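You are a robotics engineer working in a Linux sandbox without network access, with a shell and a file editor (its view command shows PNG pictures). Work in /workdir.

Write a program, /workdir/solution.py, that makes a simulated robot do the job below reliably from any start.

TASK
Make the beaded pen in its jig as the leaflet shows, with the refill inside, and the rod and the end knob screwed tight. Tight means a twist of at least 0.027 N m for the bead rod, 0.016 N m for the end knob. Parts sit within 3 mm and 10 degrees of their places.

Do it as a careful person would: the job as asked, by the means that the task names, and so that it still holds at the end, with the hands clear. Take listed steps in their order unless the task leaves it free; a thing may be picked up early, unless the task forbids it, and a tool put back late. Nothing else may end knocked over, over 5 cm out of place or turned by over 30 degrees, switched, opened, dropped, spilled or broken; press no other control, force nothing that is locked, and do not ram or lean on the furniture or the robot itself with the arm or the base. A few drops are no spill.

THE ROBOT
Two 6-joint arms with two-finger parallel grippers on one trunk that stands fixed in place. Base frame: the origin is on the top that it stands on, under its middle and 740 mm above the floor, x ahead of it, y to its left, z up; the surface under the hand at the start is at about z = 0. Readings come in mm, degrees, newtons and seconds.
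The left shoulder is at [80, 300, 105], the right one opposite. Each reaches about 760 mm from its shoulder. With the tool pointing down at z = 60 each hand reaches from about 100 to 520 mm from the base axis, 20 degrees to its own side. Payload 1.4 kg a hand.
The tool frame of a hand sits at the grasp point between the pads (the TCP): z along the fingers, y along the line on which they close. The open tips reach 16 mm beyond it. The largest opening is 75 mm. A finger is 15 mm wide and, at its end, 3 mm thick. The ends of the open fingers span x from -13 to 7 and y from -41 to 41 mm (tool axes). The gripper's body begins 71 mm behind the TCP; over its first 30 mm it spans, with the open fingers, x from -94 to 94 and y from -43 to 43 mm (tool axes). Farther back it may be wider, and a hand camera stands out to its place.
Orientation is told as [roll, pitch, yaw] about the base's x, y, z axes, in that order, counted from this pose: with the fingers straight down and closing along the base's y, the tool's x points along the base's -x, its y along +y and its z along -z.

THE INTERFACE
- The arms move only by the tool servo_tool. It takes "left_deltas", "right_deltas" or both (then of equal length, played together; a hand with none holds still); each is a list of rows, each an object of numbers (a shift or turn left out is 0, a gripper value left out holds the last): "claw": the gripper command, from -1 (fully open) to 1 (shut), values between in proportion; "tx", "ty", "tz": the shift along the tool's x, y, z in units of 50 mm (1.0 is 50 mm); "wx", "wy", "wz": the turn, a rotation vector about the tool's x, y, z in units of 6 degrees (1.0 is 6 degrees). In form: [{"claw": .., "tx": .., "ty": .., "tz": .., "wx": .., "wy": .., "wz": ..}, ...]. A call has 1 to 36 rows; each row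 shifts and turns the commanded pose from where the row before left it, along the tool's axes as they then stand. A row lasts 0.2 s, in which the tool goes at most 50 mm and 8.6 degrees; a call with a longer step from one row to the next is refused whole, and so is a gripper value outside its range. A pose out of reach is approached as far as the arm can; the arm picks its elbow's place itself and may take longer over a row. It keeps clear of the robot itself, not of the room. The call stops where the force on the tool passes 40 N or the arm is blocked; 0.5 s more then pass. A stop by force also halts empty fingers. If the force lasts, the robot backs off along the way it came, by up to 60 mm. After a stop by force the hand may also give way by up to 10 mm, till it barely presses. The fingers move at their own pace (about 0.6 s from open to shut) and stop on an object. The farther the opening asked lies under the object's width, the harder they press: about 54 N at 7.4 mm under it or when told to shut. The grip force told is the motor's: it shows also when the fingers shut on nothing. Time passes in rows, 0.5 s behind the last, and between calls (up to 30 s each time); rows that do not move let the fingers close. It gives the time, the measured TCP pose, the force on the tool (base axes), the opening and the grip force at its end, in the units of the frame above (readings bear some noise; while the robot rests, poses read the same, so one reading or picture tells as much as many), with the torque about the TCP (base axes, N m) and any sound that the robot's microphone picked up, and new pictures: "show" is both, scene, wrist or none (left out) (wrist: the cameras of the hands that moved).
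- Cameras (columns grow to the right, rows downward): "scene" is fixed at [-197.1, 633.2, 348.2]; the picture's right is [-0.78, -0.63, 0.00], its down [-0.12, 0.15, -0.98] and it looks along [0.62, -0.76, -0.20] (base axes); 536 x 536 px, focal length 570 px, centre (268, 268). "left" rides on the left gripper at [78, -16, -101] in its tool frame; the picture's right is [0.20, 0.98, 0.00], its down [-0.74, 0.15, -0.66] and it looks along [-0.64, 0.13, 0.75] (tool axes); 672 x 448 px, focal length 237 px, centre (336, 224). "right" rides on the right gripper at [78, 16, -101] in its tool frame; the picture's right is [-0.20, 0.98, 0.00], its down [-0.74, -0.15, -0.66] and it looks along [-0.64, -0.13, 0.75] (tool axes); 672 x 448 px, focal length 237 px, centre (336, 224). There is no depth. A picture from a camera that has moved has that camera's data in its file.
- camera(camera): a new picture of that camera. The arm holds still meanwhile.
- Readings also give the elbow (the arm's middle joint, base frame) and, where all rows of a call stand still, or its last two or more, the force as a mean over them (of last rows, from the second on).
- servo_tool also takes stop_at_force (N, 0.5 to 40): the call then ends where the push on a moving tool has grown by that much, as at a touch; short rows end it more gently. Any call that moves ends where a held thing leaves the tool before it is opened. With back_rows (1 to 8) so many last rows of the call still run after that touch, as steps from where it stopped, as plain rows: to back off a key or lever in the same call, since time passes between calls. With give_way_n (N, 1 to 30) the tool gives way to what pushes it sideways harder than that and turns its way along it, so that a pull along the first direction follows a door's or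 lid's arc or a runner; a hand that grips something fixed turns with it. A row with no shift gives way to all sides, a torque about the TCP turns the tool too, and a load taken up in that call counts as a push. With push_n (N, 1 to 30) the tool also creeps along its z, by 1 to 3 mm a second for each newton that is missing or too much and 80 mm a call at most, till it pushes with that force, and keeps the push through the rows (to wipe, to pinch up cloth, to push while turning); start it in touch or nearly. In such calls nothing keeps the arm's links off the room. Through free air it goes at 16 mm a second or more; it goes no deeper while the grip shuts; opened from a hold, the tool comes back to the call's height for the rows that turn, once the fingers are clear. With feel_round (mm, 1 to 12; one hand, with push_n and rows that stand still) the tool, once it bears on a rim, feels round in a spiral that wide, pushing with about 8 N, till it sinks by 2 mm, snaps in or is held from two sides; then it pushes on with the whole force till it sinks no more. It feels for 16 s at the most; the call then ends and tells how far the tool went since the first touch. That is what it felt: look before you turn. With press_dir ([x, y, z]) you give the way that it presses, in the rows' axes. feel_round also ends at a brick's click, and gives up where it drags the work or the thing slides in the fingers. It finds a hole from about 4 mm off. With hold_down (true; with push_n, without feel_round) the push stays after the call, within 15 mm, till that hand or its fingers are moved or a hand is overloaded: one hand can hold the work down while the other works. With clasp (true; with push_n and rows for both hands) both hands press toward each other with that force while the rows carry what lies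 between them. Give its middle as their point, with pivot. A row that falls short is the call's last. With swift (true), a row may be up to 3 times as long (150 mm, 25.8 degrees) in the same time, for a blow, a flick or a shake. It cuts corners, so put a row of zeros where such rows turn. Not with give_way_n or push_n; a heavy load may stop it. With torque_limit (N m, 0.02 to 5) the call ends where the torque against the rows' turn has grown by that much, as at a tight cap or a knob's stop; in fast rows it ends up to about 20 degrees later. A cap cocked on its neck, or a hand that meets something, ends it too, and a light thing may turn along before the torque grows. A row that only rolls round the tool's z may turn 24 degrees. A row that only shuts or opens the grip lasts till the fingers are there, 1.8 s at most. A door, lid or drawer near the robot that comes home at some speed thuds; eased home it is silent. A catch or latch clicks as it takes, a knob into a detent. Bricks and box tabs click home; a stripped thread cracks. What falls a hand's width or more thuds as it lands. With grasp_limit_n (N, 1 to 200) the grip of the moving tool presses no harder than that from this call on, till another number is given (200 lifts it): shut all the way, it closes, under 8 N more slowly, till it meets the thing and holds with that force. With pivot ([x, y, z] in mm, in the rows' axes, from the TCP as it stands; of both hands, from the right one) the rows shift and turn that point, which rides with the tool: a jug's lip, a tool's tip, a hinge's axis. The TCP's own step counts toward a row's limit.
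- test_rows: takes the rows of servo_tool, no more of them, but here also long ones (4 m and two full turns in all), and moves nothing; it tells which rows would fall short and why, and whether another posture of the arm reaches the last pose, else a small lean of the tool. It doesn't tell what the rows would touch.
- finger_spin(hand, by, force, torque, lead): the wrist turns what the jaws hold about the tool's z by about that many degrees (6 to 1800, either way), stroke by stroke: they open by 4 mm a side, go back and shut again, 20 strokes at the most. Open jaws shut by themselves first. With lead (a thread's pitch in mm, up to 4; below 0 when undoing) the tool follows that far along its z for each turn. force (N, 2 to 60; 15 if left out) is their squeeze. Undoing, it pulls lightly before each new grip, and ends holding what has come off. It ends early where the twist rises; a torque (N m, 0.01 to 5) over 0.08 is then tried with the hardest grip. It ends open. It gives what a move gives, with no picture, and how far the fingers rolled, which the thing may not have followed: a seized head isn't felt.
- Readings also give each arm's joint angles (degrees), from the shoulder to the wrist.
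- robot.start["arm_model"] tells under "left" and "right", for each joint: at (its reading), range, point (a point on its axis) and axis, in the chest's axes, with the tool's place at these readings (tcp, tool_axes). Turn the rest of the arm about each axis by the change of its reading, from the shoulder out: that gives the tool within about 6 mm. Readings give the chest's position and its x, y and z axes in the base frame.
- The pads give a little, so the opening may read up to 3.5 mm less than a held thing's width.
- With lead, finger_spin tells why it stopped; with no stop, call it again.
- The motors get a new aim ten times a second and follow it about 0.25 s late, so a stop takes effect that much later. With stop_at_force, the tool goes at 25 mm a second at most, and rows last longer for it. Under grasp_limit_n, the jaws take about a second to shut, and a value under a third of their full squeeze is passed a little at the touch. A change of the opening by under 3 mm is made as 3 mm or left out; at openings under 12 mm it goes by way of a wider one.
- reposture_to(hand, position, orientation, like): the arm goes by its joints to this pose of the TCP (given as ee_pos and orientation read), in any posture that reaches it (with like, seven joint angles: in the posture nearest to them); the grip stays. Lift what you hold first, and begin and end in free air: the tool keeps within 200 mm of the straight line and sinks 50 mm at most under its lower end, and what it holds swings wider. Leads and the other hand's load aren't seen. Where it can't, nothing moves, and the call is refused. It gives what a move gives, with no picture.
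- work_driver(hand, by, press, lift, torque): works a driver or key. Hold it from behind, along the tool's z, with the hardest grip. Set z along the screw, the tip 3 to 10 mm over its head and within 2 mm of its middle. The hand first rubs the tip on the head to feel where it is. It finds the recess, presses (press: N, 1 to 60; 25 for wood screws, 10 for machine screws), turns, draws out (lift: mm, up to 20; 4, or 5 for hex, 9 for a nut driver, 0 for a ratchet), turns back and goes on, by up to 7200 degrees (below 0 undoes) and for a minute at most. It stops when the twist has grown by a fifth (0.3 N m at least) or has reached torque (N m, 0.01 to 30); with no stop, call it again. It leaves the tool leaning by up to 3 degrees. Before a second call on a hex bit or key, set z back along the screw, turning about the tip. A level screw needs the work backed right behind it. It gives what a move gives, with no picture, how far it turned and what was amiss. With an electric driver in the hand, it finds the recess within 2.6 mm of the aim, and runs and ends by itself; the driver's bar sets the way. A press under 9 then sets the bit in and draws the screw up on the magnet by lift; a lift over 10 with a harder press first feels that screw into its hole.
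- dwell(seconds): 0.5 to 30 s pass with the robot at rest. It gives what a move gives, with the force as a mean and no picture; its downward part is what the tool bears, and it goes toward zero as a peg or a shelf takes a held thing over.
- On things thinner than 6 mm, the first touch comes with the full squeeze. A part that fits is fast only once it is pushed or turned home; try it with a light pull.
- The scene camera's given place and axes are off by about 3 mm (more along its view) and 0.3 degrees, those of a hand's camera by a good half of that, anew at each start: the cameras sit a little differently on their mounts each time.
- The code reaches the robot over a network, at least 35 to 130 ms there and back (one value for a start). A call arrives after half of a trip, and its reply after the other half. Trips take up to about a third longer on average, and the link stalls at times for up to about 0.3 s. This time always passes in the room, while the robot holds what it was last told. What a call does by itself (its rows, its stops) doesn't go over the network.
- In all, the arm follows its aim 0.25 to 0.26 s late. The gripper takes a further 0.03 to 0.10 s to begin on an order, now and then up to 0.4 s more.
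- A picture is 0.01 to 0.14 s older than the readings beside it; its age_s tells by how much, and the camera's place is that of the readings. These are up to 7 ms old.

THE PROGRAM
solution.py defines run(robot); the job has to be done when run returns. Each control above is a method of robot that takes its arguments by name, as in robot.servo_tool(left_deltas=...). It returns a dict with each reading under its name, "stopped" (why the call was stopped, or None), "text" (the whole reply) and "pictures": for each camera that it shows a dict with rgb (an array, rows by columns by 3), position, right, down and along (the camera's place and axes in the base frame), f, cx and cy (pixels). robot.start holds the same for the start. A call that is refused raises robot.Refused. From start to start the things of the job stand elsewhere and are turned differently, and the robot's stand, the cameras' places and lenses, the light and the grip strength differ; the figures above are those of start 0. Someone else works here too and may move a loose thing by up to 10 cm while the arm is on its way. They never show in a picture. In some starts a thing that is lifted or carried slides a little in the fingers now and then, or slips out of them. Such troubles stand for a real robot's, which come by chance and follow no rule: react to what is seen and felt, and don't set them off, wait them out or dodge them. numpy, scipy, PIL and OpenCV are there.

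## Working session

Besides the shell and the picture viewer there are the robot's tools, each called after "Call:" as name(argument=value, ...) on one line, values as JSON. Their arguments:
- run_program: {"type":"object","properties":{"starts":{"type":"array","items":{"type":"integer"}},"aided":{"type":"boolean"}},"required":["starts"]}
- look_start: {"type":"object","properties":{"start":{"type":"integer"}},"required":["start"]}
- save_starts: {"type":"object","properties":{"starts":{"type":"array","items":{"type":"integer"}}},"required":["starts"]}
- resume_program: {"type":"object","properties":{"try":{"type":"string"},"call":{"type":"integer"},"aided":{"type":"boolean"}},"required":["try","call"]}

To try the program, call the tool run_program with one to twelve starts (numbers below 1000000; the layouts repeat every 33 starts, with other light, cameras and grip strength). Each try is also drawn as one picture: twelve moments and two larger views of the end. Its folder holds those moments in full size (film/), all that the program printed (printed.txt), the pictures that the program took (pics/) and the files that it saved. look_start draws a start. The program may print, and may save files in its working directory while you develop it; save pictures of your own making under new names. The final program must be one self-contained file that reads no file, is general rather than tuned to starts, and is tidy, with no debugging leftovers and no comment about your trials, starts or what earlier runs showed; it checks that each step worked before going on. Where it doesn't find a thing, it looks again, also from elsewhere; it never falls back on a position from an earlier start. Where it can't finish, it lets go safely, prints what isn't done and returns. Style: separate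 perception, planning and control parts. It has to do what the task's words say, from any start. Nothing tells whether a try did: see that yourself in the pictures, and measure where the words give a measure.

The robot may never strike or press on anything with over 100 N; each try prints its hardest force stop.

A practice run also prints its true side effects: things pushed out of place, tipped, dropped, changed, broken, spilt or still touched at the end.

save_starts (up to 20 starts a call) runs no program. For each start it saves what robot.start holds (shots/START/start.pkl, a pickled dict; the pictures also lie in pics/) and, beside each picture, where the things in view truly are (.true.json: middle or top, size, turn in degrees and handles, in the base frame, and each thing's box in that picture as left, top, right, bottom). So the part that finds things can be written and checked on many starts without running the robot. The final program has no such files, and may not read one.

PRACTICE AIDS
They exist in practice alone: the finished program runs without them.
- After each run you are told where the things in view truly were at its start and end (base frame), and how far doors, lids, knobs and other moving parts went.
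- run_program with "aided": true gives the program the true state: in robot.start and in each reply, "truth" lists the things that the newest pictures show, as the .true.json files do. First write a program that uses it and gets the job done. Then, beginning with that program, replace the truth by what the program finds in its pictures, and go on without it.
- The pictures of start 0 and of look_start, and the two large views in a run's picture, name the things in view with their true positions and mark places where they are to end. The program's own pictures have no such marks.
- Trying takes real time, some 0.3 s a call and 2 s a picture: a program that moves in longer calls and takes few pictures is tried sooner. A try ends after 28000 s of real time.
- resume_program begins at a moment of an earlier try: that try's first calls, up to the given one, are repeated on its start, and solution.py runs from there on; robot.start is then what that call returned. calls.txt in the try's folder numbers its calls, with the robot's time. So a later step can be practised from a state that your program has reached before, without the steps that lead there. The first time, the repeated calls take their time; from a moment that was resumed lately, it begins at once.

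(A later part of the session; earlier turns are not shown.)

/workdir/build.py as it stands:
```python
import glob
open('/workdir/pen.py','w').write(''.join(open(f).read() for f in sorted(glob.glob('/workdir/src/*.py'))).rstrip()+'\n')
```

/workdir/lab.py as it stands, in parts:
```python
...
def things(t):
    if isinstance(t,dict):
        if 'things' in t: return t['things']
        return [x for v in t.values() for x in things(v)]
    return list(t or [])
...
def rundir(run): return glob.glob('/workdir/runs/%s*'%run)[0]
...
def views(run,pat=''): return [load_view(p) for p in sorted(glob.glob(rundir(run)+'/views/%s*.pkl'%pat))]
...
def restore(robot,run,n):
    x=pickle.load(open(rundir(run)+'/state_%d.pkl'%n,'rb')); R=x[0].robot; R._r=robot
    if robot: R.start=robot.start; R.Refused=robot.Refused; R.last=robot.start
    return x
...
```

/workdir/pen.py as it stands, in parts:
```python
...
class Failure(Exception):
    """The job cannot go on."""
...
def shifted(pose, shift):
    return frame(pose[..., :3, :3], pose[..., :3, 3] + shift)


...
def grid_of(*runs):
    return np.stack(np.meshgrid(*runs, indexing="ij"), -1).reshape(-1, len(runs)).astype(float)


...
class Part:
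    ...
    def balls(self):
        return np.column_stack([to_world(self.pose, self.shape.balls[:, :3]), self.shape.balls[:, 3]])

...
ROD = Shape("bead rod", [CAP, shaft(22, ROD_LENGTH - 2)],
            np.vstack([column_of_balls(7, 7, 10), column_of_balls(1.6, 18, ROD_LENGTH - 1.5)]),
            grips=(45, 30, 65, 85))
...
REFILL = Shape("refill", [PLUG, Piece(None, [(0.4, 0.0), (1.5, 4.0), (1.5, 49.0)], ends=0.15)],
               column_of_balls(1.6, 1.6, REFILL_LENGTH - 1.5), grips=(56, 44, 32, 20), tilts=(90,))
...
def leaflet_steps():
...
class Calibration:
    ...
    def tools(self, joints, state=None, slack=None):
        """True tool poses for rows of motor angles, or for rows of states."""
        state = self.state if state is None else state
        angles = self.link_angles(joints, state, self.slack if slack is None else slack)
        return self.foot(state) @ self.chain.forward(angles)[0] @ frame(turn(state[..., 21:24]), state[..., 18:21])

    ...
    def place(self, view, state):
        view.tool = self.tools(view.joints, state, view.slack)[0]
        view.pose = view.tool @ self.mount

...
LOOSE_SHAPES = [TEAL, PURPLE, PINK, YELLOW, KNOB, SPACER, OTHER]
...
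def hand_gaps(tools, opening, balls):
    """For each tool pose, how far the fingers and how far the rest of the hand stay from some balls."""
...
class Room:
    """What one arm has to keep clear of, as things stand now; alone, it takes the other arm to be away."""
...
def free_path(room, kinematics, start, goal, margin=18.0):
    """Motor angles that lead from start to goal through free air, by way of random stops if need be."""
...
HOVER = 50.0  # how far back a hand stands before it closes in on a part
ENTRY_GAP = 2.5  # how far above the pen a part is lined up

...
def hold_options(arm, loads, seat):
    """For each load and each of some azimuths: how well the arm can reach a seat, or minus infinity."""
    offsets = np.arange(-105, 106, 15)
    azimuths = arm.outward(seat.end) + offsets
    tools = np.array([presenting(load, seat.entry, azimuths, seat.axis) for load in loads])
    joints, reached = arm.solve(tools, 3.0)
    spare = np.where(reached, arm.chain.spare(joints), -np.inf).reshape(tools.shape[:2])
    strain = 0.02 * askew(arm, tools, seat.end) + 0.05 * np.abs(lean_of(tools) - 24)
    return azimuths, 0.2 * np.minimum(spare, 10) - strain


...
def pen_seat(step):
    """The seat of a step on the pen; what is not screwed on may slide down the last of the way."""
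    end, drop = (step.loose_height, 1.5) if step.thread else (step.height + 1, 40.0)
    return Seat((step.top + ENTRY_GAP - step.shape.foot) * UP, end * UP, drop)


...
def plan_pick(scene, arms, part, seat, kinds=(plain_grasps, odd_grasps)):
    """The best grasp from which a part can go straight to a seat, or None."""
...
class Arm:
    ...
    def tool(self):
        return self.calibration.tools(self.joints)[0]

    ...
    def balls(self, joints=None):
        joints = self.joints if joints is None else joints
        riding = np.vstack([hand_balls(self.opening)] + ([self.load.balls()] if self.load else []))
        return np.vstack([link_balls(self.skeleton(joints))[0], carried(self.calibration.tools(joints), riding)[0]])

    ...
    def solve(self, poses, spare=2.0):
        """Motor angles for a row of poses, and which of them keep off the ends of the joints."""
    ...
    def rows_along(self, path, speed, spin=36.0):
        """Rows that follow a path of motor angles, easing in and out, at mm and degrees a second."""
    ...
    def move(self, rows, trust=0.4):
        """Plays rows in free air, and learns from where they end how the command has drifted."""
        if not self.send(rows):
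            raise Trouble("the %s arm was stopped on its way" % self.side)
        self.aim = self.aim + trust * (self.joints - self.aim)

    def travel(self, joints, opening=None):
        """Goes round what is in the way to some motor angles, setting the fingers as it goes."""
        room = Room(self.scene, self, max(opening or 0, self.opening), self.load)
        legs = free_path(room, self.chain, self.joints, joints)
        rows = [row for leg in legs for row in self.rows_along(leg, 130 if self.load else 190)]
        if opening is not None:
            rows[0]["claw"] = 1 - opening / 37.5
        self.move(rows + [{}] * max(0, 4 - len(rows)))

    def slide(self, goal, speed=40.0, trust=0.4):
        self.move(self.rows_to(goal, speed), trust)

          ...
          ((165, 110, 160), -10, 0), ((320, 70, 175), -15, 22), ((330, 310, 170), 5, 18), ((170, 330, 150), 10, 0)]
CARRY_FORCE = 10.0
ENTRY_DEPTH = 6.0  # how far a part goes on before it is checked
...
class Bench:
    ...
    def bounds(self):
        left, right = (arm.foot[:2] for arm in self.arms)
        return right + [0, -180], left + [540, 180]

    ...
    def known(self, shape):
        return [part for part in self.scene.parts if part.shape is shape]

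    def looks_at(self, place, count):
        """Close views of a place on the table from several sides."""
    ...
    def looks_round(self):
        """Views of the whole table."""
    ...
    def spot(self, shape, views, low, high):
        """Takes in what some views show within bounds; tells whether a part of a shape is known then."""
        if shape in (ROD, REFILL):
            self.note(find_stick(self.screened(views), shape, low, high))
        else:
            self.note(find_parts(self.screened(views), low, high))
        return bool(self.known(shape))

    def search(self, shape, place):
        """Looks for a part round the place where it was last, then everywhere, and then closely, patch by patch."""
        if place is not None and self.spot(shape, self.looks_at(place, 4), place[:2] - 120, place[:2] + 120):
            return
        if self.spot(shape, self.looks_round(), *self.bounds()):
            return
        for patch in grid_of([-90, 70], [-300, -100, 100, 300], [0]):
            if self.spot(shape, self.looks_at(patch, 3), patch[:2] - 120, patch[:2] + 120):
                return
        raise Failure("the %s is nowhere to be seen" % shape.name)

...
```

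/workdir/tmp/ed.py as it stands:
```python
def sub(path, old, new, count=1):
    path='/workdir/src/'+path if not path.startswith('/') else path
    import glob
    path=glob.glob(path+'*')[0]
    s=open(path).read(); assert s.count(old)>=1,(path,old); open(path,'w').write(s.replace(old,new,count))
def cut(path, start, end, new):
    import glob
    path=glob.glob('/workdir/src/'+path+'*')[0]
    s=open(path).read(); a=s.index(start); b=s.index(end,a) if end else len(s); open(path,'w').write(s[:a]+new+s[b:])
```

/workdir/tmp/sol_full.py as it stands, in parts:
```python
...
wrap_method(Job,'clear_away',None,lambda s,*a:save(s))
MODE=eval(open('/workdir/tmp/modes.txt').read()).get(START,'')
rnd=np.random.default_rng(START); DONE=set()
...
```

```bash
cd /workdir && cat > tmp/k8.py <<'E'
import sys; sys.path.insert(0,'/workdir')
from lab import *
last=None
for v in views(sys.argv[1]):
    if v.n>int(sys.argv[3]): break
    T=[([int(x) for x in np.array(t['centre'])-v.O],t['tilt'],t['yaw']) for t in things(v.truth) if t['name']==sys.argv[2]]
    if T and T!=last: print(v.n,v.side[0],T,'tool',v.tool[:3,3].round(),end=' | '); last=T
E
python3 tmp/k8.py 038_start63 "bead rod" 135; echo; sed -n '/^survey/,/PICK bead/p' runs/038_start63/log.txt | cut -c1-150; python3 - <<'E'
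import sys; sys.path.insert(0,'/workdir')
from lab import *
for s in ('left','right'):
    V,c=pickle.load(open(rundir('038_start63')+'/survey_%s.pkl'%s,'rb'))
job=restore(None,'038_start63',32)[0]
print([(t['name'],t['centre'],t['tilt']) for t in things(job.robot.truth) if 'rod' in t['name']],[(t['name'],t['centre'],t['tilt']) for t in things(job.robot.start0['truth']) if 'rod' in t['name']])
E
```

```text
34 l [([5, 187, 58], 17, -91.0)] tool [-18. 173. 119.] | 42 l [([7, 187, 58], 18, -91.0)] tool [ -4. 158.  73.] | 71 l [([5, 187, 58], 17, -90.0)] tool [ 12. 237.  91.] | 82 r [([-6, 205, 58], 9, -92.0)] tool [ -2. 184.  77.] | 84 r [([5, 187, 58], 17, -91.0)] tool [-16. 198.  77.] | 92 r [([-10, 216, 57], 23, -98.0)] tool [ 12. 186.  68.] | 99 l [([-15, 208, 57], 21, -89.0)] tool [ -4. 203.  76.] | 101 l [([-15, 208, 57], 21, -88.0)] tool [  2. 215.  73.] | 115 l [([-19, 198, 57], 23, -80.0)] tool [-12. 196.  76.] | 129 l [([-18, 201, 57], 22, -81.0)] tool [-21. 201.  62.] | 133 l [([0, 5, 145], 4, -135.0)] tool [ -0.   5. 152.] | 
survey [] extra []
state 32
[32] PICK refill [  0. 155.   8.] left 9.0 lean 25 open 15
   settle x2 [0.18 0.06 0.57]
   grip 2.4 7N [23.47 -0.43 60.62]
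   [47] sight inhand [-0.99  0.29 -0.42] 1.5deg foot [ 3.24  0.73 93.48] off [3.42 0.72] pen tilt 0.2 
   settle x3 [ 0.46 -0.16 -0.69]
   [53] sight inhand [-0.2   0.11 -0.29] 0.2deg foot [-1.14  0.04 82.25] off [-1.15  0.07] pen tilt 0.0 
   settle x1 [ 0.17  0.24 -0.53]
   [56] sight inhand [ 0.45 -0.18 -0.27] 0.3deg foot [-0.63  0.02 82.22] off [-0.73 -0.  ] pen tilt 0.1 
   [59] sight inhand [-0.34  0.04  0.18] 0.1deg foot [-0.76  0.41 73.7 ] off [-0.8   0.42] pen tilt 0.1 
   [64] height -0.1
[64] PICK bead r [  0. 200.   8.] left 9.5 lean 25 open 15
[('bead rod', [290.0, 150.0, 58.0], 0)] [('bead rod', [290.0, 150.0, 58.0], 0)]
```

```bash
cd /workdir && cat > tmp/k9.py <<'E'
import sys; sys.path.insert(0,'/workdir')
from lab import *
job=restore(None,'038_start63',32)[0]; step=leaflet_steps()[0]; part=job.known(REFILL)[0]
g=plan_pick(job.scene,job.arms,part,pen_seat(step)); arm=g.arm
goal=arm.solve(shifted(g.tool,-HOVER*g.tool[:3,2]))[0][0]; rod=job.known(ROD)[0].balls()
for planned in (75,30):
    path=np.vstack(free_path(Room(job.scene,arm,planned),arm.chain,arm.joints,goal))
    print('planned at',planned,'-> gap to rod with 30 open: %.1f'%hand_gaps(arm.calibration.tools(path),30,rod).min())
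E
python3 tmp/k9.py; python3 - <<'E'
import sys; sys.path.insert(0,'/workdir/tmp')
from ed import *
sub('55','ENTRY_GAP = 2.5','ENTRY_GAP = 4.0')
sub('55','''    return azimuths, 0.2 * np.minimum(spare, 10) - strain
''','''    strain += 0.15 * np.maximum(56 - joints[:, 2], 0).reshape(strain.shape)  # a nearly straight elbow moves jerkily
    return azimuths, 0.2 * np.minimum(spare, 10) - strain
''')
cut('60','''        """Goes round what is in the way to some motor angles''','''    def slide(''','''        """Sets the fingers, and goes round what is in the way to some motor angles."""
        room = Room(self.scene, self, self.opening if opening is None else opening, self.load)
        rows = [] if opening is None else [{"claw": 1 - opening / 37.5}, {}]
        for leg in free_path(room, self.chain, self.joints, joints):
            rows += self.rows_along(leg, 130 if self.load else 190)
        self.move(rows + [{}] * max(0, 4 - len(rows)))

''')
cut('70','''        """Looks for a part round the place where it was last, then''','''        raise Failure("the %s is nowhere''','''        """Looks for a part round the place where it was last, from high above, and closely, patch by patch."""
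        patches = [] if place is None else [place]
        if shape in LOOSE_SHAPES and patches and self.spot_near(shape, patches.pop(), 4):
            return
        if self.spot(shape, self.looks_round(), *self.bounds()):  # first for a stick, which may stand in the way
            return
        if any(self.spot_near(shape, patch, 3) for patch in chain(patches, PATCHES)):
            return
''')
sub('70','''    def search(self''','''    def spot_near(self, shape, place, count):
        return self.spot(shape, self.looks_at(place, count), place[:2] - 120, place[:2] + 120)

    def search(self''')
sub('70','CARRY_FORCE = 10.0','PATCHES = grid_of([-90, 70], [-300, -100, 100, 300], [0])\nCARRY_FORCE = 10.0')
E
python3 build.py; awk 'length>120{print FILENAME":"FNR": "length}' src/*.py
timeout 560 python3 tmp/p1.py 1 5 7 9 10 19 21 22 26 2>&1 | cut -c1-260
```

```text
planned at 75 -> gap to rod with 30 open: 0.3
planned at 30 -> gap to rod with 30 open: 13.8
1 26s refi l25>25 s6 e27/206 | bead l25>25 s0 e27/206 | [r 120 l25] | teal r24>24 s1 e27/236 | spac r25>25 s0 e20/234 | pink r25>25 s0 e27/236 | spac r40>40 s0 e28/176 | yell r25>25 s0 e27/236 | spac r15>15 s0 e19/274 | purp l30>30 s0 e27/206 | end  r25>25 s0 
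5 22s refi l25>25 s6 e27/236 | bead l25>25 s0 e27/236 | [l 120 l25] | teal l25>25 s0 e19/234 | spac r30>30 s0 e27/206 | pink* l30>50 s0 e13/172 | spac r45>45 s0 e28/176 | yell* l30>52 s3 e13/172 | - | purp r30>30 s0 e27/206 | end  r30>30 s0 e27/206 | [l 117 l4
7 19s refi l25>25 s6 e33/237 | bead l25>25 s0 e33/237 | [l 120 l25] | teal l25>25 s0 e12/232 | spac l20>20 s0 e19/234 | pink* l40>44 s0 e27/206 | spac l20>20 s0 e19/234 | yell l25>25 s0 e12/232 | spac l35>35 s0 e12/202 | purp l25>25 s0 e12/232 | end  l25>25 s0
9 26s refi l25>25 s6 e27/236 | bead l25>25 s0 e27/236 | [l 120 l25] | teal r30>30 s0 e27/206 | spac r30>30 s0 e27/206 | pink l20>20 s0 e19/234 | spac r30>30 s0 e27/206 | yell r30>30 s0 e27/206 | spac r30>30 s3 e27/206 | purp r30>30 s0 e27/206 | end  l20>20 s0 
10 22s refi l25>25 s6 e26/236 | bead l25>25 s0 e26/236 | [l 120 l25] | teal r25>25 s0 e19/234 | spac r25>25 s0 e19/234 | pink l25>25 s0 e26/236 | spac r25>25 s0 e19/234 | yell r25>25 s0 e19/234 | spac r25>25 s0 e19/234 | purp r25>25 s0 e19/234 | end  r45>45 s0
19 24s refi l25>25 s6 e27/236 | bead l25>25 s0 e27/236 | [l 120 l25] | teal r30>30 s0 e27/206 | spac r30>30 s0 e27/206 | pink r30>30 s0 e27/206 | spac l20>20 s0 e12/232 | yell r30>30 s0 e27/206 | spac r30>30 s0 e27/206 | purp l25>25 s0 e19/234 | end  r30>30 s0
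21 25s refi l25>25 s6 e27/236 | bead l25>25 s0 e27/236 | [l 120 l25] | teal r25>25 s0 e19/234 | spac r25>25 s0 e19/234 | pink r25>25 s0 e27/206 | spac r40>40 s0 e28/176 | yell l25>25 s0 e19/234 | spac r25>25 s0 e19/234 | purp l25>25 s0 e19/234 | end  RELAY Non
22 23s refi l25>25 s6 e27/236 | bead l25>25 s0 e27/236 | [r 120 l25] | teal r25>25 s0 e19/234 | spac r25>25 s0 e19/234 | pink r25>25 s0 e20/204 | spac r45>45 s0 e20/174 | yell* r10>50 s1 e21/174 | spac r25>25 s0 e19/234 | purp l30>30 s0 e27/206 | end  r25>25 s
26 19s refi l25>25 s6 e27/236 | bead l25>25 s0 e27/236 | [l 120 l25] | teal r25>25 s0 e19/234 | spac r25>25 s0 e19/234 | pink l25>25 s0 e27/206 | spac r25>25 s0 e19/234 | yell r25>25 s0 e19/234 | - | purp l25>25 s0 e19/234 | -
```

```bash
cd /workdir && cp pen.py solution.py && cp pen.py tmp/pen_v1.py && grep -n "^import\|^from\|open(\|pickle\|truth" solution.py; wc -l solution.py
```

```text
11:import copy
12:from contextlib import suppress
13:from dataclasses import dataclass, field, replace
14:from itertools import chain
16:import cv2
17:import numpy as np
18:from scipy.ndimage import maximum_filter1d
19:from scipy.spatial import ConvexHull
20:from scipy.spatial.transform import Rotation
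802:    """The pose of the robot's base frame, from where the two hands stood at first, as read and in truth."""
2369 solution.py
```

Call:
run_program(starts=[165,167,170,172,174,177,180,184,185,189,190,197], aided=false)

```text
start 165: the program ran to its end; ended at 1098 s after 592 calls; force stops 0; side effects: none; picture: runs/039_start165/film.png
truly, at the start (base frame, mm): ink refill middle [339.0, 205.0, 39.0], turned -90.0 degrees; teal bead middle [204.0, -53.0, 7.0], turned -156.0 degrees; spacer bead middle [295.0, -115.0, 20.0], turned -90.0 degrees; pink bead middle [136.0, -107.0, 10.0], turned -52.0 degrees; spacer bead middle [364.0, -126.0, 11.0], turned -93.0 degrees; yellow bead middle [405.0, 123.0, 7.0], turned -144.0 degrees; spacer bead middle [308.0, -167.0, 11.0], turned -89.0 degrees; purple bead middle [442.0, 156.0, 7.0], turned -169.0 degrees; bead rod middle [340.0, 250.0, 58.0], turned -90.0 degrees; end knob middle [437.0, 244.0, 7.0], turned -122.0 degrees; white bead middle [385.0, -205.0, 24.0], turned -90.0 degrees; orange bead middle [340.0, -160.0, 24.0], turned -90.0 degrees; pen barrel middle [340.0, 50.0, 44.0], turned -90.0 degrees; leaflet middle [583.0, -58.0, 133.0], turned -96.0 degrees
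truly, at the end (base frame, mm): teal bead middle [340.0, 50.0, 97.0], turned -168.0 degrees; spacer bead middle [340.0, 50.0, 151.0], turned -87.0 degrees; pink bead middle [340.0, 50.0, 119.0], turned 10.0 degrees; spacer bead middle [340.0, 51.0, 107.0], turned -70.0 degrees; yellow bead middle [340.0, 50.0, 141.0], turned -162.0 degrees; spacer bead middle [340.0, 50.0, 131.0], turned -15.0 degrees; purple bead middle [340.0, 50.0, 160.0], turned -171.0 degrees; bead rod middle [340.0, 50.0, 124.0], turned -129.0 degrees; end knob middle [340.0, 50.0, 175.0], turned -164.0 degrees; white bead middle [385.0, -205.0, 24.0], turned -90.0 degrees; orange bead middle [340.0, -160.0, 24.0], turned -90.0 degrees; pen barrel middle [340.0, 50.0, 44.0], turned -97.0 degrees
Trying again, as the purple bead is not where it was.
The pen is complete.

start 167: the program ran to its end; ended at 1204 s after 640 calls; force stops 0; side effects: none; picture: runs/039_start167/film.png
truly, at the start (base frame, mm): ink refill middle [339.0, 255.0, 39.0], turned -90.0 degrees; teal bead middle [348.0, 62.0, 15.0], turned -38.0 degrees; spacer bead middle [304.0, -80.0, 11.0], turned -110.0 degrees; pink bead middle [405.0, 74.0, 10.0], turned 79.0 degrees; spacer bead middle [328.0, -154.0, 11.0], turned -108.0 degrees; yellow bead middle [380.0, -14.0, 7.0], turned 135.0 degrees; spacer bead middle [373.0, -88.0, 11.0], turned -88.0 degrees; purple bead middle [220.0, -93.0, 7.0], turned 164.0 degrees; bead rod middle [340.0, 300.0, 58.0], turned -90.0 degrees; end knob middle [258.0, 160.0, 7.0], turned -131.0 degrees; white bead middle [385.0, -155.0, 24.0], turned -90.0 degrees; pen barrel middle [340.0, 100.0, 44.0], turned -90.0 degrees; orange bead middle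 [340.0, -110.0, 24.0], turned -90.0 degrees; leaflet middle [643.0, 29.0, 133.0], turned -92.0 degrees
truly, at the end (base frame, mm): teal bead middle [340.0, 100.0, 97.0], turned -164.0 degrees; spacer bead middle [340.0, 100.0, 131.0], turned -173.0 degrees; pink bead middle [340.0, 100.0, 119.0], turned 132.0 degrees; spacer bead middle [340.0, 100.0, 151.0], turned -65.0 degrees; yellow bead middle [340.0, 100.0, 141.0], turned 117.0 degrees; spacer bead middle [340.0, 100.0, 107.0], turned -68.0 degrees; purple bead middle [340.0, 100.0, 160.0], turned 120.0 degrees; bead rod middle [340.0, 100.0, 124.0], turned -134.0 degrees; end knob middle [340.0, 100.0, 175.0], turned -140.0 degrees; white bead middle [385.0, -155.0, 24.0], turned -90.0 degrees; orange bead middle [340.0, -110.0, 24.0], turned -90.0 degrees
Trying again, as the fingers did not shut on the teal bead.
The pen is complete.

start 170: the program ran to its end; ended at 1108 s after 567 calls; force stops 0; side effects: none; picture: runs/039_start170/film.png
truly, at the start (base frame, mm): ink refill middle [339.0, 205.0, 39.0], turned -90.0 degrees; teal bead middle [466.0, 9.0, 7.0], turned -55.0 degrees; pink bead middle [446.0, -74.0, 10.0], turned -155.0 degrees; spacer bead middle [351.0, -196.0, 11.0], turned -80.0 degrees; yellow bead middle [400.0, 247.0, 7.0], turned 63.0 degrees; spacer bead middle [375.0, -161.0, 11.0], turned -65.0 degrees; purple bead middle [200.0, -138.0, 7.0], turned -49.0 degrees; bead rod middle [340.0, 250.0, 58.0], turned -90.0 degrees; end knob middle [333.0, -41.0, 7.0], turned 12.0 degrees; white bead middle [385.0, -205.0, 24.0], turned -90.0 degrees; orange bead middle [340.0, -160.0, 24.0], turned -90.0 degrees; pen barrel middle [340.0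, 50.0, 44.0], turned -90.0 degrees; leaflet middle [613.0, 40.0, 133.0], turned -89.0 degrees
truly, at the end (base frame, mm): teal bead middle [340.0, 50.0, 97.0], turned -48.0 degrees; spacer bead middle [340.0, 50.0, 107.0], turned -179.0 degrees; pink bead middle [340.0, 50.0, 119.0], turned -134.0 degrees; spacer bead middle [340.0, 50.0, 131.0], turned -73.0 degrees; yellow bead middle [340.0, 50.0, 141.0], turned 16.0 degrees; spacer bead middle [340.0, 50.0, 151.0], turned -26.0 degrees; purple bead middle [340.0, 50.0, 160.0], turned -88.0 degrees; bead rod middle [340.0, 50.0, 124.0], turned -127.0 degrees; end knob middle [340.0, 50.0, 175.0], turned 16.0 degrees; white bead middle [385.0, -205.0, 24.0], turned -90.0 degrees; orange bead middle [340.0, -160.0, 24.0], turned -90.0 degrees
Trying again, as the spacer bead looks different from close by.
The pen is complete.

start 172: the program ran to its end; ended at 1105 s after 574 calls; force stops 0; side effects: none; picture: runs/039_start172/film.png
truly, at the start (base frame, mm): ink refill middle [339.0, 305.0, 39.0], turned -90.0 degrees; spacer bead middle [309.0, -12.0, 11.0], turned -88.0 degrees; pink bead middle [442.0, 164.0, 10.0], turned 41.0 degrees; spacer bead middle [307.0, -95.0, 11.0], turned -98.0 degrees; yellow bead middle [247.0, 20.0, 7.0], turned 67.0 degrees; spacer bead middle [294.0, -48.0, 11.0], turned -103.0 degrees; purple bead middle [431.0, 306.0, 7.0], turned 103.0 degrees; bead rod middle [340.0, 350.0, 58.0], turned -90.0 degrees; end knob middle [242.0, 381.0, 7.0], turned 147.0 degrees; pen barrel middle [340.0, 150.0, 44.0], turned -90.0 degrees; white bead middle [385.0, -105.0, 24.0], turned -90.0 degrees; orange bead middle [340.0, -60.0, 24.0], turned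 -90.0 degrees; leaflet middle [611.0, 28.0, 133.0], turned -81.0 degrees
truly, at the end (base frame, mm): teal bead middle [340.0, 150.0, 97.0], turned -165.0 degrees; spacer bead middle [340.0, 150.0, 107.0], turned -151.0 degrees; pink bead middle [340.0, 150.0, 119.0], turned -45.0 degrees; spacer bead middle [340.0, 150.0, 131.0], turned -154.0 degrees; yellow bead middle [340.0, 150.0, 141.0], turned 73.0 degrees; spacer bead middle [340.0, 150.0, 151.0], turned -70.0 degrees; purple bead middle [340.0, 150.0, 160.0], turned 53.0 degrees; bead rod middle [340.0, 150.0, 124.0], turned -135.0 degrees; end knob middle [340.0, 150.0, 175.0], turned 113.0 degrees; pen barrel middle [340.0, 150.0, 44.0], turned -96.0 degrees; white bead middle [385.0, -105.0, 24.0], turned -90.0 degrees; orange bead middle [340.0, -60.0, 24.0], turned -90.0 degrees
Trying again, as the teal bead is not where it was.
The pen is complete.

start 174: the program ran to its end; ended at 1033 s after 559 calls; force stops 0; side effects: none; picture: runs/039_start174/film.png
truly, at the start (base frame, mm): ink refill middle [339.0, 205.0, 39.0], turned -90.0 degrees; teal bead middle [203.0, -197.0, 7.0], turned -126.0 degrees; spacer bead middle [295.0, -115.0, 20.0], turned -90.0 degrees; pink bead middle [391.0, 90.0, 10.0], turned 144.0 degrees; yellow bead middle [464.0, -161.0, 7.0], turned 97.0 degrees; spacer bead middle [294.0, -146.0, 11.0], turned -102.0 degrees; purple bead middle [310.0, -42.0, 7.0], turned 152.0 degrees; bead rod middle [340.0, 250.0, 58.0], turned -90.0 degrees; end knob middle [337.0, 283.0, 15.0], turned -28.0 degrees; white bead middle [385.0, -205.0, 24.0], turned -90.0 degrees; orange bead middle [340.0, -160.0, 24.0], turned -90.0 degrees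; leaflet middle [557.0, 148.0, 133.0], turned -98.0 degrees; pen barrel middle [340.0, 50.0, 44.0], turned -90.0 degrees
truly, at the end (base frame, mm): teal bead middle [340.0, 50.0, 97.0], turned -155.0 degrees; spacer bead middle [339.0, 50.0, 151.0], turned -81.0 degrees; pink bead middle [340.0, 50.0, 119.0], turned 132.0 degrees; spacer bead middle [340.0, 50.0, 107.0], turned -65.0 degrees; yellow bead middle [340.0, 50.0, 141.0], turned 127.0 degrees; spacer bead middle [340.0, 50.0, 131.0], turned -158.0 degrees; purple bead middle [340.0, 50.0, 160.0], turned 152.0 degrees; bead rod middle [340.0, 50.0, 124.0], turned -128.0 degrees; end knob middle [340.0, 50.0, 175.0], turned 17.0 degrees; white bead middle [385.0, -205.0, 24.0], turned -90.0 degrees; orange bead middle [340.0, -160.0, 24.0], turned -90.0 degrees; pen barrel middle [340.0, 50.0, 44.0], turned -97.0 degrees; leaflet middle [557.0, 148.0, 133.0], turned -98.0 degrees
The pen is complete.

start 177: the program ran to its end; ended at 1155 s after 642 calls; force stops 0; side effects: none; picture: runs/039_start177/film.png
truly, at the start (base frame, mm): ink refill middle [339.0, 155.0, 39.0], turned -90.0 degrees; teal bead middle [294.0, 115.0, 7.0], turned 132.0 degrees; spacer bead middle [310.0, -164.0, 11.0], turned -75.0 degrees; pink bead middle [405.0, 116.0, 10.0], turned -22.0 degrees; spacer bead middle [295.0, -255.0, 20.0], turned -90.0 degrees; yellow bead middle [196.0, -248.0, 7.0], turned -149.0 degrees; spacer bead middle [293.0, -221.0, 11.0], turned -88.0 degrees; purple bead middle [336.0, 111.0, 7.0], turned 93.0 degrees; bead rod middle [340.0, 200.0, 58.0], turned -90.0 degrees; end knob middle [422.0, -74.0, 7.0], turned 73.0 degrees; white bead middle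 [385.0, -255.0, 24.0], turned -90.0 degrees; orange bead middle [340.0, -210.0, 24.0], turned -90.0 degrees; leaflet middle [555.0, -41.0, 133.0], turned -93.0 degrees; pen barrel middle [340.0, 0.0, 44.0], turned -90.0 degrees
truly, at the end (base frame, mm): teal bead middle [339.0, 0.0, 97.0], turned 133.0 degrees; spacer bead middle [340.0, 0.0, 151.0], turned -72.0 degrees; pink bead middle [340.0, -1.0, 119.0], turned -47.0 degrees; spacer bead middle [340.0, 0.0, 107.0], turned -65.0 degrees; yellow bead middle [340.0, 0.0, 141.0], turned -175.0 degrees; spacer bead middle [340.0, 0.0, 131.0], turned -121.0 degrees; purple bead middle [340.0, 0.0, 160.0], turned 116.0 degrees; bead rod middle [340.0, 0.0, 124.0], turned -126.0 degrees; end knob middle [340.0, 0.0, 175.0], turned 80.0 degrees; orange bead middle [340.0, -210.0, 24.0], turned -90.0 degrees; white bead middle [385.0, -255.0, 24.0], turned -90.0 degrees; pen barrel middle [340.0, 0.0, 44.0], turned -97.0 degrees; leaflet middle [555.0, -41.0, 133.0], turned -93.0 degrees
Trying again, as the spacer bead is not where it was.
Trying again, as a place is out of the right arm's reach.
The pen is complete.

start 180: the program ran to its end; ended at 1143 s after 609 calls; force stops 0; side effects: none; picture: runs/039_start180/film.png
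truly, at the start (base frame, mm): ink refill middle [339.0, 205.0, 39.0], turned -90.0 degrees; teal bead middle [271.0, -270.0, 7.0], turned 58.0 degrees; spacer bead middle [315.0, -126.0, 11.0], turned -94.0 degrees; pink bead middle [370.0, -150.0, 18.0], turned 122.0 degrees; spacer bead middle [331.0, -207.0, 14.0], turned -82.0 degrees; yellow bead middle [440.0, -34.0, 7.0], turned -49.0 degrees; spacer bead middle [301.0, -167.0, 14.0], turned -103.0 degrees; purple bead middle [231.0, 164.0, 7.0], turned 63.0 degrees; bead rod middle [340.0, 250.0, 58.0], turned -90.0 degrees; end knob middle [345.0, 134.0, 7.0], turned 5.0 degrees; white bead middle [385.0, -205.0, 24.0], turned -90.0 degrees; orange bead middle [340.0, -160.0, 24.0], turned -90.0 degrees; pen barrel middle [340.0, 50.0, 44.0], turned -90.0 degrees; leaflet middle [622.0, -51.0, 133.0], turned -78.0 degrees
truly, at the end (base frame, mm): teal bead middle [340.0, 50.0, 97.0], turned 56.0 degrees; spacer bead middle [340.0, 50.0, 151.0], turned -94.0 degrees; pink bead middle [340.0, 50.0, 119.0], turned -156.0 degrees; spacer bead middle [340.0, 50.0, 131.0], turned 33.0 degrees; yellow bead middle [340.0, 50.0, 141.0], turned -45.0 degrees; spacer bead middle [340.0, 50.0, 107.0], turned -11.0 degrees; purple bead middle [340.0, 50.0, 160.0], turned 17.0 degrees; bead rod middle [340.0, 50.0, 124.0], turned -129.0 degrees; end knob middle [340.0, 50.0, 175.0], turned -16.0 degrees; white bead middle [385.0, -205.0, 24.0], turned -90.0 degrees; orange bead middle [340.0, -160.0, 24.0], turned -90.0 degrees; pen barrel middle [340.0, 50.0, 44.0], turned -97.0 degrees
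Trying again, as the spacer bead is not where it was.
The pen is complete.

start 184: the program ran to its end; ended at 1114 s after 610 calls; force stops 0; side effects: none; picture: runs/039_start184/film.png
truly, at the start (base frame, mm): ink refill middle [339.0, 205.0, 39.0], turned -90.0 degrees; teal bead middle [326.0, -266.0, 7.0], turned -179.0 degrees; spacer bead middle [306.0, -126.0, 11.0], turned -82.0 degrees; pink bead middle [449.0, -63.0, 10.0], turned -145.0 degrees; spacer bead middle [294.0, -190.0, 11.0], turned -82.0 degrees; yellow bead middle [226.0, -197.0, 7.0], turned 153.0 degrees; spacer bead middle [345.0, -124.0, 11.0], turned -79.0 degrees; purple bead middle [435.0, 195.0, 7.0], turned -149.0 degrees; bead rod middle [340.0, 250.0, 58.0], turned -90.0 degrees; end knob middle [420.0, 2.0, 7.0], turned 8.0 degrees; white bead middle [385.0, -205.0, 24.0], turned -90.0 degrees; orange bead middle [340.0, -160.0, 24.0], turned -90.0 degrees; pen barrel middle [340.0, 50.0, 44.0], turned -90.0 degrees; leaflet middle [612.0, 134.0, 133.0], turned -84.0 degrees
truly, at the end (base frame, mm): teal bead middle [340.0, 50.0, 97.0], turned -143.0 degrees; spacer bead middle [340.0, 50.0, 107.0], turned 12.0 degrees; pink bead middle [340.0, 50.0, 119.0], turned -132.0 degrees; spacer bead middle [340.0, 50.0, 131.0], turned -146.0 degrees; yellow bead middle [340.0, 50.0, 141.0], turned 132.0 degrees; spacer bead middle [340.0, 50.0, 151.0], turned -161.0 degrees; purple bead middle [340.0, 50.0, 160.0], turned 172.0 degrees; bead rod middle [340.0, 50.0, 124.0], turned -128.0 degrees; end knob middle [340.0, 50.0, 175.0], turned 14.0 degrees; white bead middle [385.0, -205.0, 24.0], turned -90.0 degrees; orange bead middle [340.0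, -160.0, 24.0], turned -90.0 degrees; leaflet middle [612.0, 134.0, 133.0], turned -84.0 degrees
The pen is complete.

start 185: the program ran to its end; ended at 1077 s after 586 calls; force stops 0; side effects: none; picture: runs/039_start185/film.png
truly, at the start (base frame, mm): ink refill middle [339.0, 205.0, 39.0], turned -90.0 degrees; teal bead middle [224.0, 37.0, 7.0], turned -13.0 degrees; spacer bead middle [344.0, -130.0, 11.0], turned -82.0 degrees; pink bead middle [360.0, -22.0, 10.0], turned 55.0 degrees; spacer bead middle [377.0, -174.0, 11.0], turned -70.0 degrees; yellow bead middle [308.0, 38.0, 15.0], turned -138.0 degrees; spacer bead middle [345.0, -196.0, 11.0], turned -96.0 degrees; purple bead middle [413.0, 9.0, 7.0], turned -148.0 degrees; bead rod middle [340.0, 250.0, 58.0], turned -90.0 degrees; white bead middle [385.0, -205.0, 24.0], turned -90.0 degrees; orange bead middle [340.0, -160.0, 24.0], turned -90.0 degrees; pen barrel middle [340.0, 50.0, 44.0], turned -90.0 degrees; leaflet middle [570.0, -80.0, 133.0], turned -88.0 degrees
truly, at the end (base frame, mm): teal bead middle [340.0, 50.0, 97.0], turned 1.0 degrees; spacer bead middle [340.0, 50.0, 131.0], turned -171.0 degrees; pink bead middle [340.0, 50.0, 119.0], turned 53.0 degrees; spacer bead middle [340.0, 50.0, 107.0], turned -93.0 degrees; yellow bead middle [340.0, 50.0, 141.0], turned 143.0 degrees; spacer bead middle [340.0, 50.0, 151.0], turned -112.0 degrees; purple bead middle [340.0, 50.0, 160.0], turned -148.0 degrees; bead rod middle [340.0, 50.0, 124.0], turned -130.0 degrees; end knob middle [340.0, 50.0, 175.0], turned -165.0 degrees; white bead middle [385.0, -205.0, 24.0], turned -90.0 degrees; orange bead middle [340.0, -160.0, 24.0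], turned -90.0 degrees; leaflet middle [570.0, -80.0, 133.0], turned -88.0 degrees
The pen is complete.

start 189: the program ran to its end; ended at 1087 s after 584 calls; force stops 0; side effects: none; picture: runs/039_start189/film.png
truly, at the start (base frame, mm): ink refill middle [289.0, 205.0, 39.0], turned -90.0 degrees; teal bead middle [330.0, -70.0, 7.0], turned -170.0 degrees; spacer bead middle [254.0, -110.0, 14.0], turned -80.0 degrees; pink bead middle [290.0, -283.0, 10.0], turned 73.0 degrees; spacer bead middle [245.0, -205.0, 20.0], turned -90.0 degrees; yellow bead middle [283.0, 142.0, 7.0], turned -1.0 degrees; spacer bead middle [333.0, -171.0, 14.0], turned 170.0 degrees; purple bead middle [362.0, 98.0, 7.0], turned 131.0 degrees; bead rod middle [290.0, 250.0, 58.0], turned -90.0 degrees; end knob middle [398.0, 222.0, 7.0], turned 21.0 degrees; white bead middle [335.0, -205.0, 24.0], turned -90.0 degrees; orange bead middle [290.0, -160.0, 24.0], turned -90.0 degrees; leaflet middle [561.0, 120.0, 133.0], turned -80.0 degrees; pen barrel middle [290.0, 50.0, 44.0], turned -90.0 degrees
truly, at the end (base frame, mm): teal bead middle [290.0, 50.0, 97.0], turned -174.0 degrees; spacer bead middle [290.0, 50.0, 131.0], turned -65.0 degrees; pink bead middle [290.0, 50.0, 119.0], turned 159.0 degrees; spacer bead middle [290.0, 50.0, 107.0], turned -39.0 degrees; yellow bead middle [290.0, 50.0, 141.0], turned -23.0 degrees; spacer bead middle [290.0, 50.0, 151.0], turned 69.0 degrees; purple bead middle [290.0, 50.0, 160.0], turned 108.0 degrees; bead rod middle [290.0, 50.0, 124.0], turned -133.0 degrees; end knob middle [290.0, 50.0, 175.0], turned -21.0 degrees; white bead middle [335.0, -205.0, 24.0], turned -90.0 degrees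; orange bead middle [290.0, -160.0, 24.0], turned -90.0 degrees; leaflet middle [561.0, 120.0, 133.0], turned -80.0 degrees
The pen is complete.

start 190: the program ran to its end; ended at 1105 s after 574 calls; force stops 0; side effects: none; picture: runs/039_start190/film.png
truly, at the start (base frame, mm): ink refill middle [289.0, 105.0, 39.0], turned -90.0 degrees; teal bead middle [382.0, -19.0, 7.0], turned 105.0 degrees; spacer bead middle [264.0, -221.0, 11.0], turned -82.0 degrees; pink bead middle [418.0, 28.0, 10.0], turned -50.0 degrees; spacer bead middle [294.0, -292.0, 11.0], turned -92.0 degrees; yellow bead middle [255.0, 48.0, 7.0], turned 24.0 degrees; spacer bead middle [250.0, -289.0, 11.0], turned -108.0 degrees; purple bead middle [230.0, -370.0, 7.0], turned 128.0 degrees; bead rod middle [290.0, 150.0, 58.0], turned -90.0 degrees; end knob middle [308.0, 197.0, 15.0], turned -78.0 degrees; white bead middle [335.0, -305.0, 24.0], turned -90.0 degrees; orange bead middle [290.0, -260.0, 24.0], turned -90.0 degrees; pen barrel middle [290.0, -50.0, 44.0], turned -90.0 degrees; leaflet middle [604.0, -63.0, 133.0], turned -87.0 degrees
truly, at the end (base frame, mm): teal bead middle [290.0, -50.0, 97.0], turned 93.0 degrees; spacer bead middle [290.0, -50.0, 131.0], turned -73.0 degrees; pink bead middle [290.0, -50.0, 119.0], turned -73.0 degrees; spacer bead middle [290.0, -50.0, 151.0], turned -114.0 degrees; yellow bead middle [290.0, -50.0, 141.0], turned 20.0 degrees; spacer bead middle [290.0, -50.0, 107.0], turned -118.0 degrees; purple bead middle [290.0, -50.0, 160.0], turned 150.0 degrees; bead rod middle [290.0, -50.0, 124.0], turned -121.0 degrees; end knob middle [290.0, -50.0, 175.0], turned -120.0 degrees; orange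 bead middle [290.0, -260.0, 24.0], turned -90.0 degrees; white bead middle [335.0, -305.0, 24.0], turned -90.0 degrees; pen barrel middle [290.0, -50.0, 44.0], turned -96.0 degrees
Trying again, as the purple bead looks different from close by.
The pen is complete.

start 197: the program ran to its end; ended at 1058 s after 581 calls; force stops 0; side effects: none; picture: runs/039_start197/film.png
truly, at the start (base frame, mm): ink refill middle [339.0, 155.0, 39.0], turned -90.0 degrees; teal bead middle [421.0, -184.0, 7.0], turned -53.0 degrees; pink bead middle [348.0, -34.0, 18.0], turned 83.0 degrees; spacer bead middle [295.0, -255.0, 20.0], turned -90.0 degrees; yellow bead middle [471.0, -210.0, 7.0], turned -56.0 degrees; spacer bead middle [368.0, -178.0, 11.0], turned -100.0 degrees; purple bead middle [388.0, 70.0, 7.0], turned -97.0 degrees; bead rod middle [340.0, 200.0, 58.0], turned -90.0 degrees; end knob middle [211.0, -19.0, 7.0], turned 89.0 degrees; white bead middle [385.0, -255.0, 24.0], turned -90.0 degrees; orange bead middle [340.0, -210.0, 24.0], turned -90.0 degrees; leaflet middle [593.0, 80.0, 133.0], turned -106.0 degrees; pen barrel middle [340.0, 0.0, 44.0], turned -90.0 degrees
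truly, at the end (base frame, mm): teal bead middle [340.0, 0.0, 97.0], turned -11.0 degrees; spacer bead middle [339.0, 0.0, 107.0], turned -74.0 degrees; pink bead middle [339.0, 0.0, 119.0], turned 26.0 degrees; spacer bead middle [339.0, 0.0, 151.0], turned -65.0 degrees; yellow bead middle [340.0, 0.0, 141.0], turned -10.0 degrees; spacer bead middle [340.0, 0.0, 131.0], turned -77.0 degrees; purple bead middle [340.0, 0.0, 160.0], turned -118.0 degrees; bead rod middle [340.0, 0.0, 124.0], turned -123.0 degrees; end knob middle [340.0, 0.0, 175.0], turned 65.0 degrees; orange bead middle [340.0, -210.0, 24.0], turned -90.0 degrees; white bead middle [385.0, -255.0, 24.0], turned -90.0 degrees; pen barrel middle [340.0, 0.0, 44.0], turned -97.0 degrees
Trying again, as the yellow bead is not where it was.
The pen is complete.
```

```bash
cd /workdir && ls -la solution.py pen.py && cmp solution.py pen.py && echo same && python3 -m py_compile solution.py && (python3 -m pyflakes solution.py 2>&1 | head -20); grep -nE "open\(|pickle|truth|\.save\(|imwrite|np\.load|start [0-9]|trial|run [0-9]" solution.py | head -30; ls -d runs/039_*; pgrep -af mem.log
```

```text
-rw-r--r-- 1 agent agent 117964 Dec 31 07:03 pen.py
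-rw-r--r-- 1 agent agent 117964 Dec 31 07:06 solution.py
same
python3.13: No module named pyflakes
585:    trials = grid_of(np.arange(180, 461, 20), np.arange(-280, 281, 20), np.arange(-18, 19, 6))
586:    stations = frame(turn(trials[:, 2:] * UP), trials * [1, 1, 0])
588:    return stations[np.argmax(scores - 2 * np.abs(trials[:, 2]))]
767:        """A state under which the boards lie roughly right in all the views, by ever narrower random trials."""
775:            trials = random.multivariate_normal(mean, spread, 600)
776:            states = self.PRIOR + self.SPREAD * np.pad(trials, ((0, 0), (0, 6)))
778:                         for view, wood in zip(views, maps)) - (trials ** 2).sum(1)
780:            steps, mean = trials[best] - mean, trials[best].mean(0)
802:    """The pose of the robot's base frame, from where the two hands stood at first, as read and in truth."""
896:            trials = change + np.vstack([np.zeros(6), random.normal(0, scale * width * spread, (700, 6))])
897:            columns = np.clip(np.round(slopes @ trials.T), -reach, reach).astype(int) + reach
898:            scores = strength[rows, columns].sum(0) - 0.6 * (((total + trials) / spread) ** 2).sum(1)
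899:            change = trials[scores.argmax()]
982:        trials = best + grid_of(*runs)
983:        poses = frame(turn(trials[:, 2:] * UP), trials * [1, 1, 0])
990:        best = trials[scores.argmax()]
runs/039_start165
runs/039_start167
runs/039_start170
runs/039_start172
runs/039_start174
runs/039_start177
runs/039_start180
runs/039_start184
runs/039_start185
runs/039_start189
runs/039_start190
runs/039_start197
```

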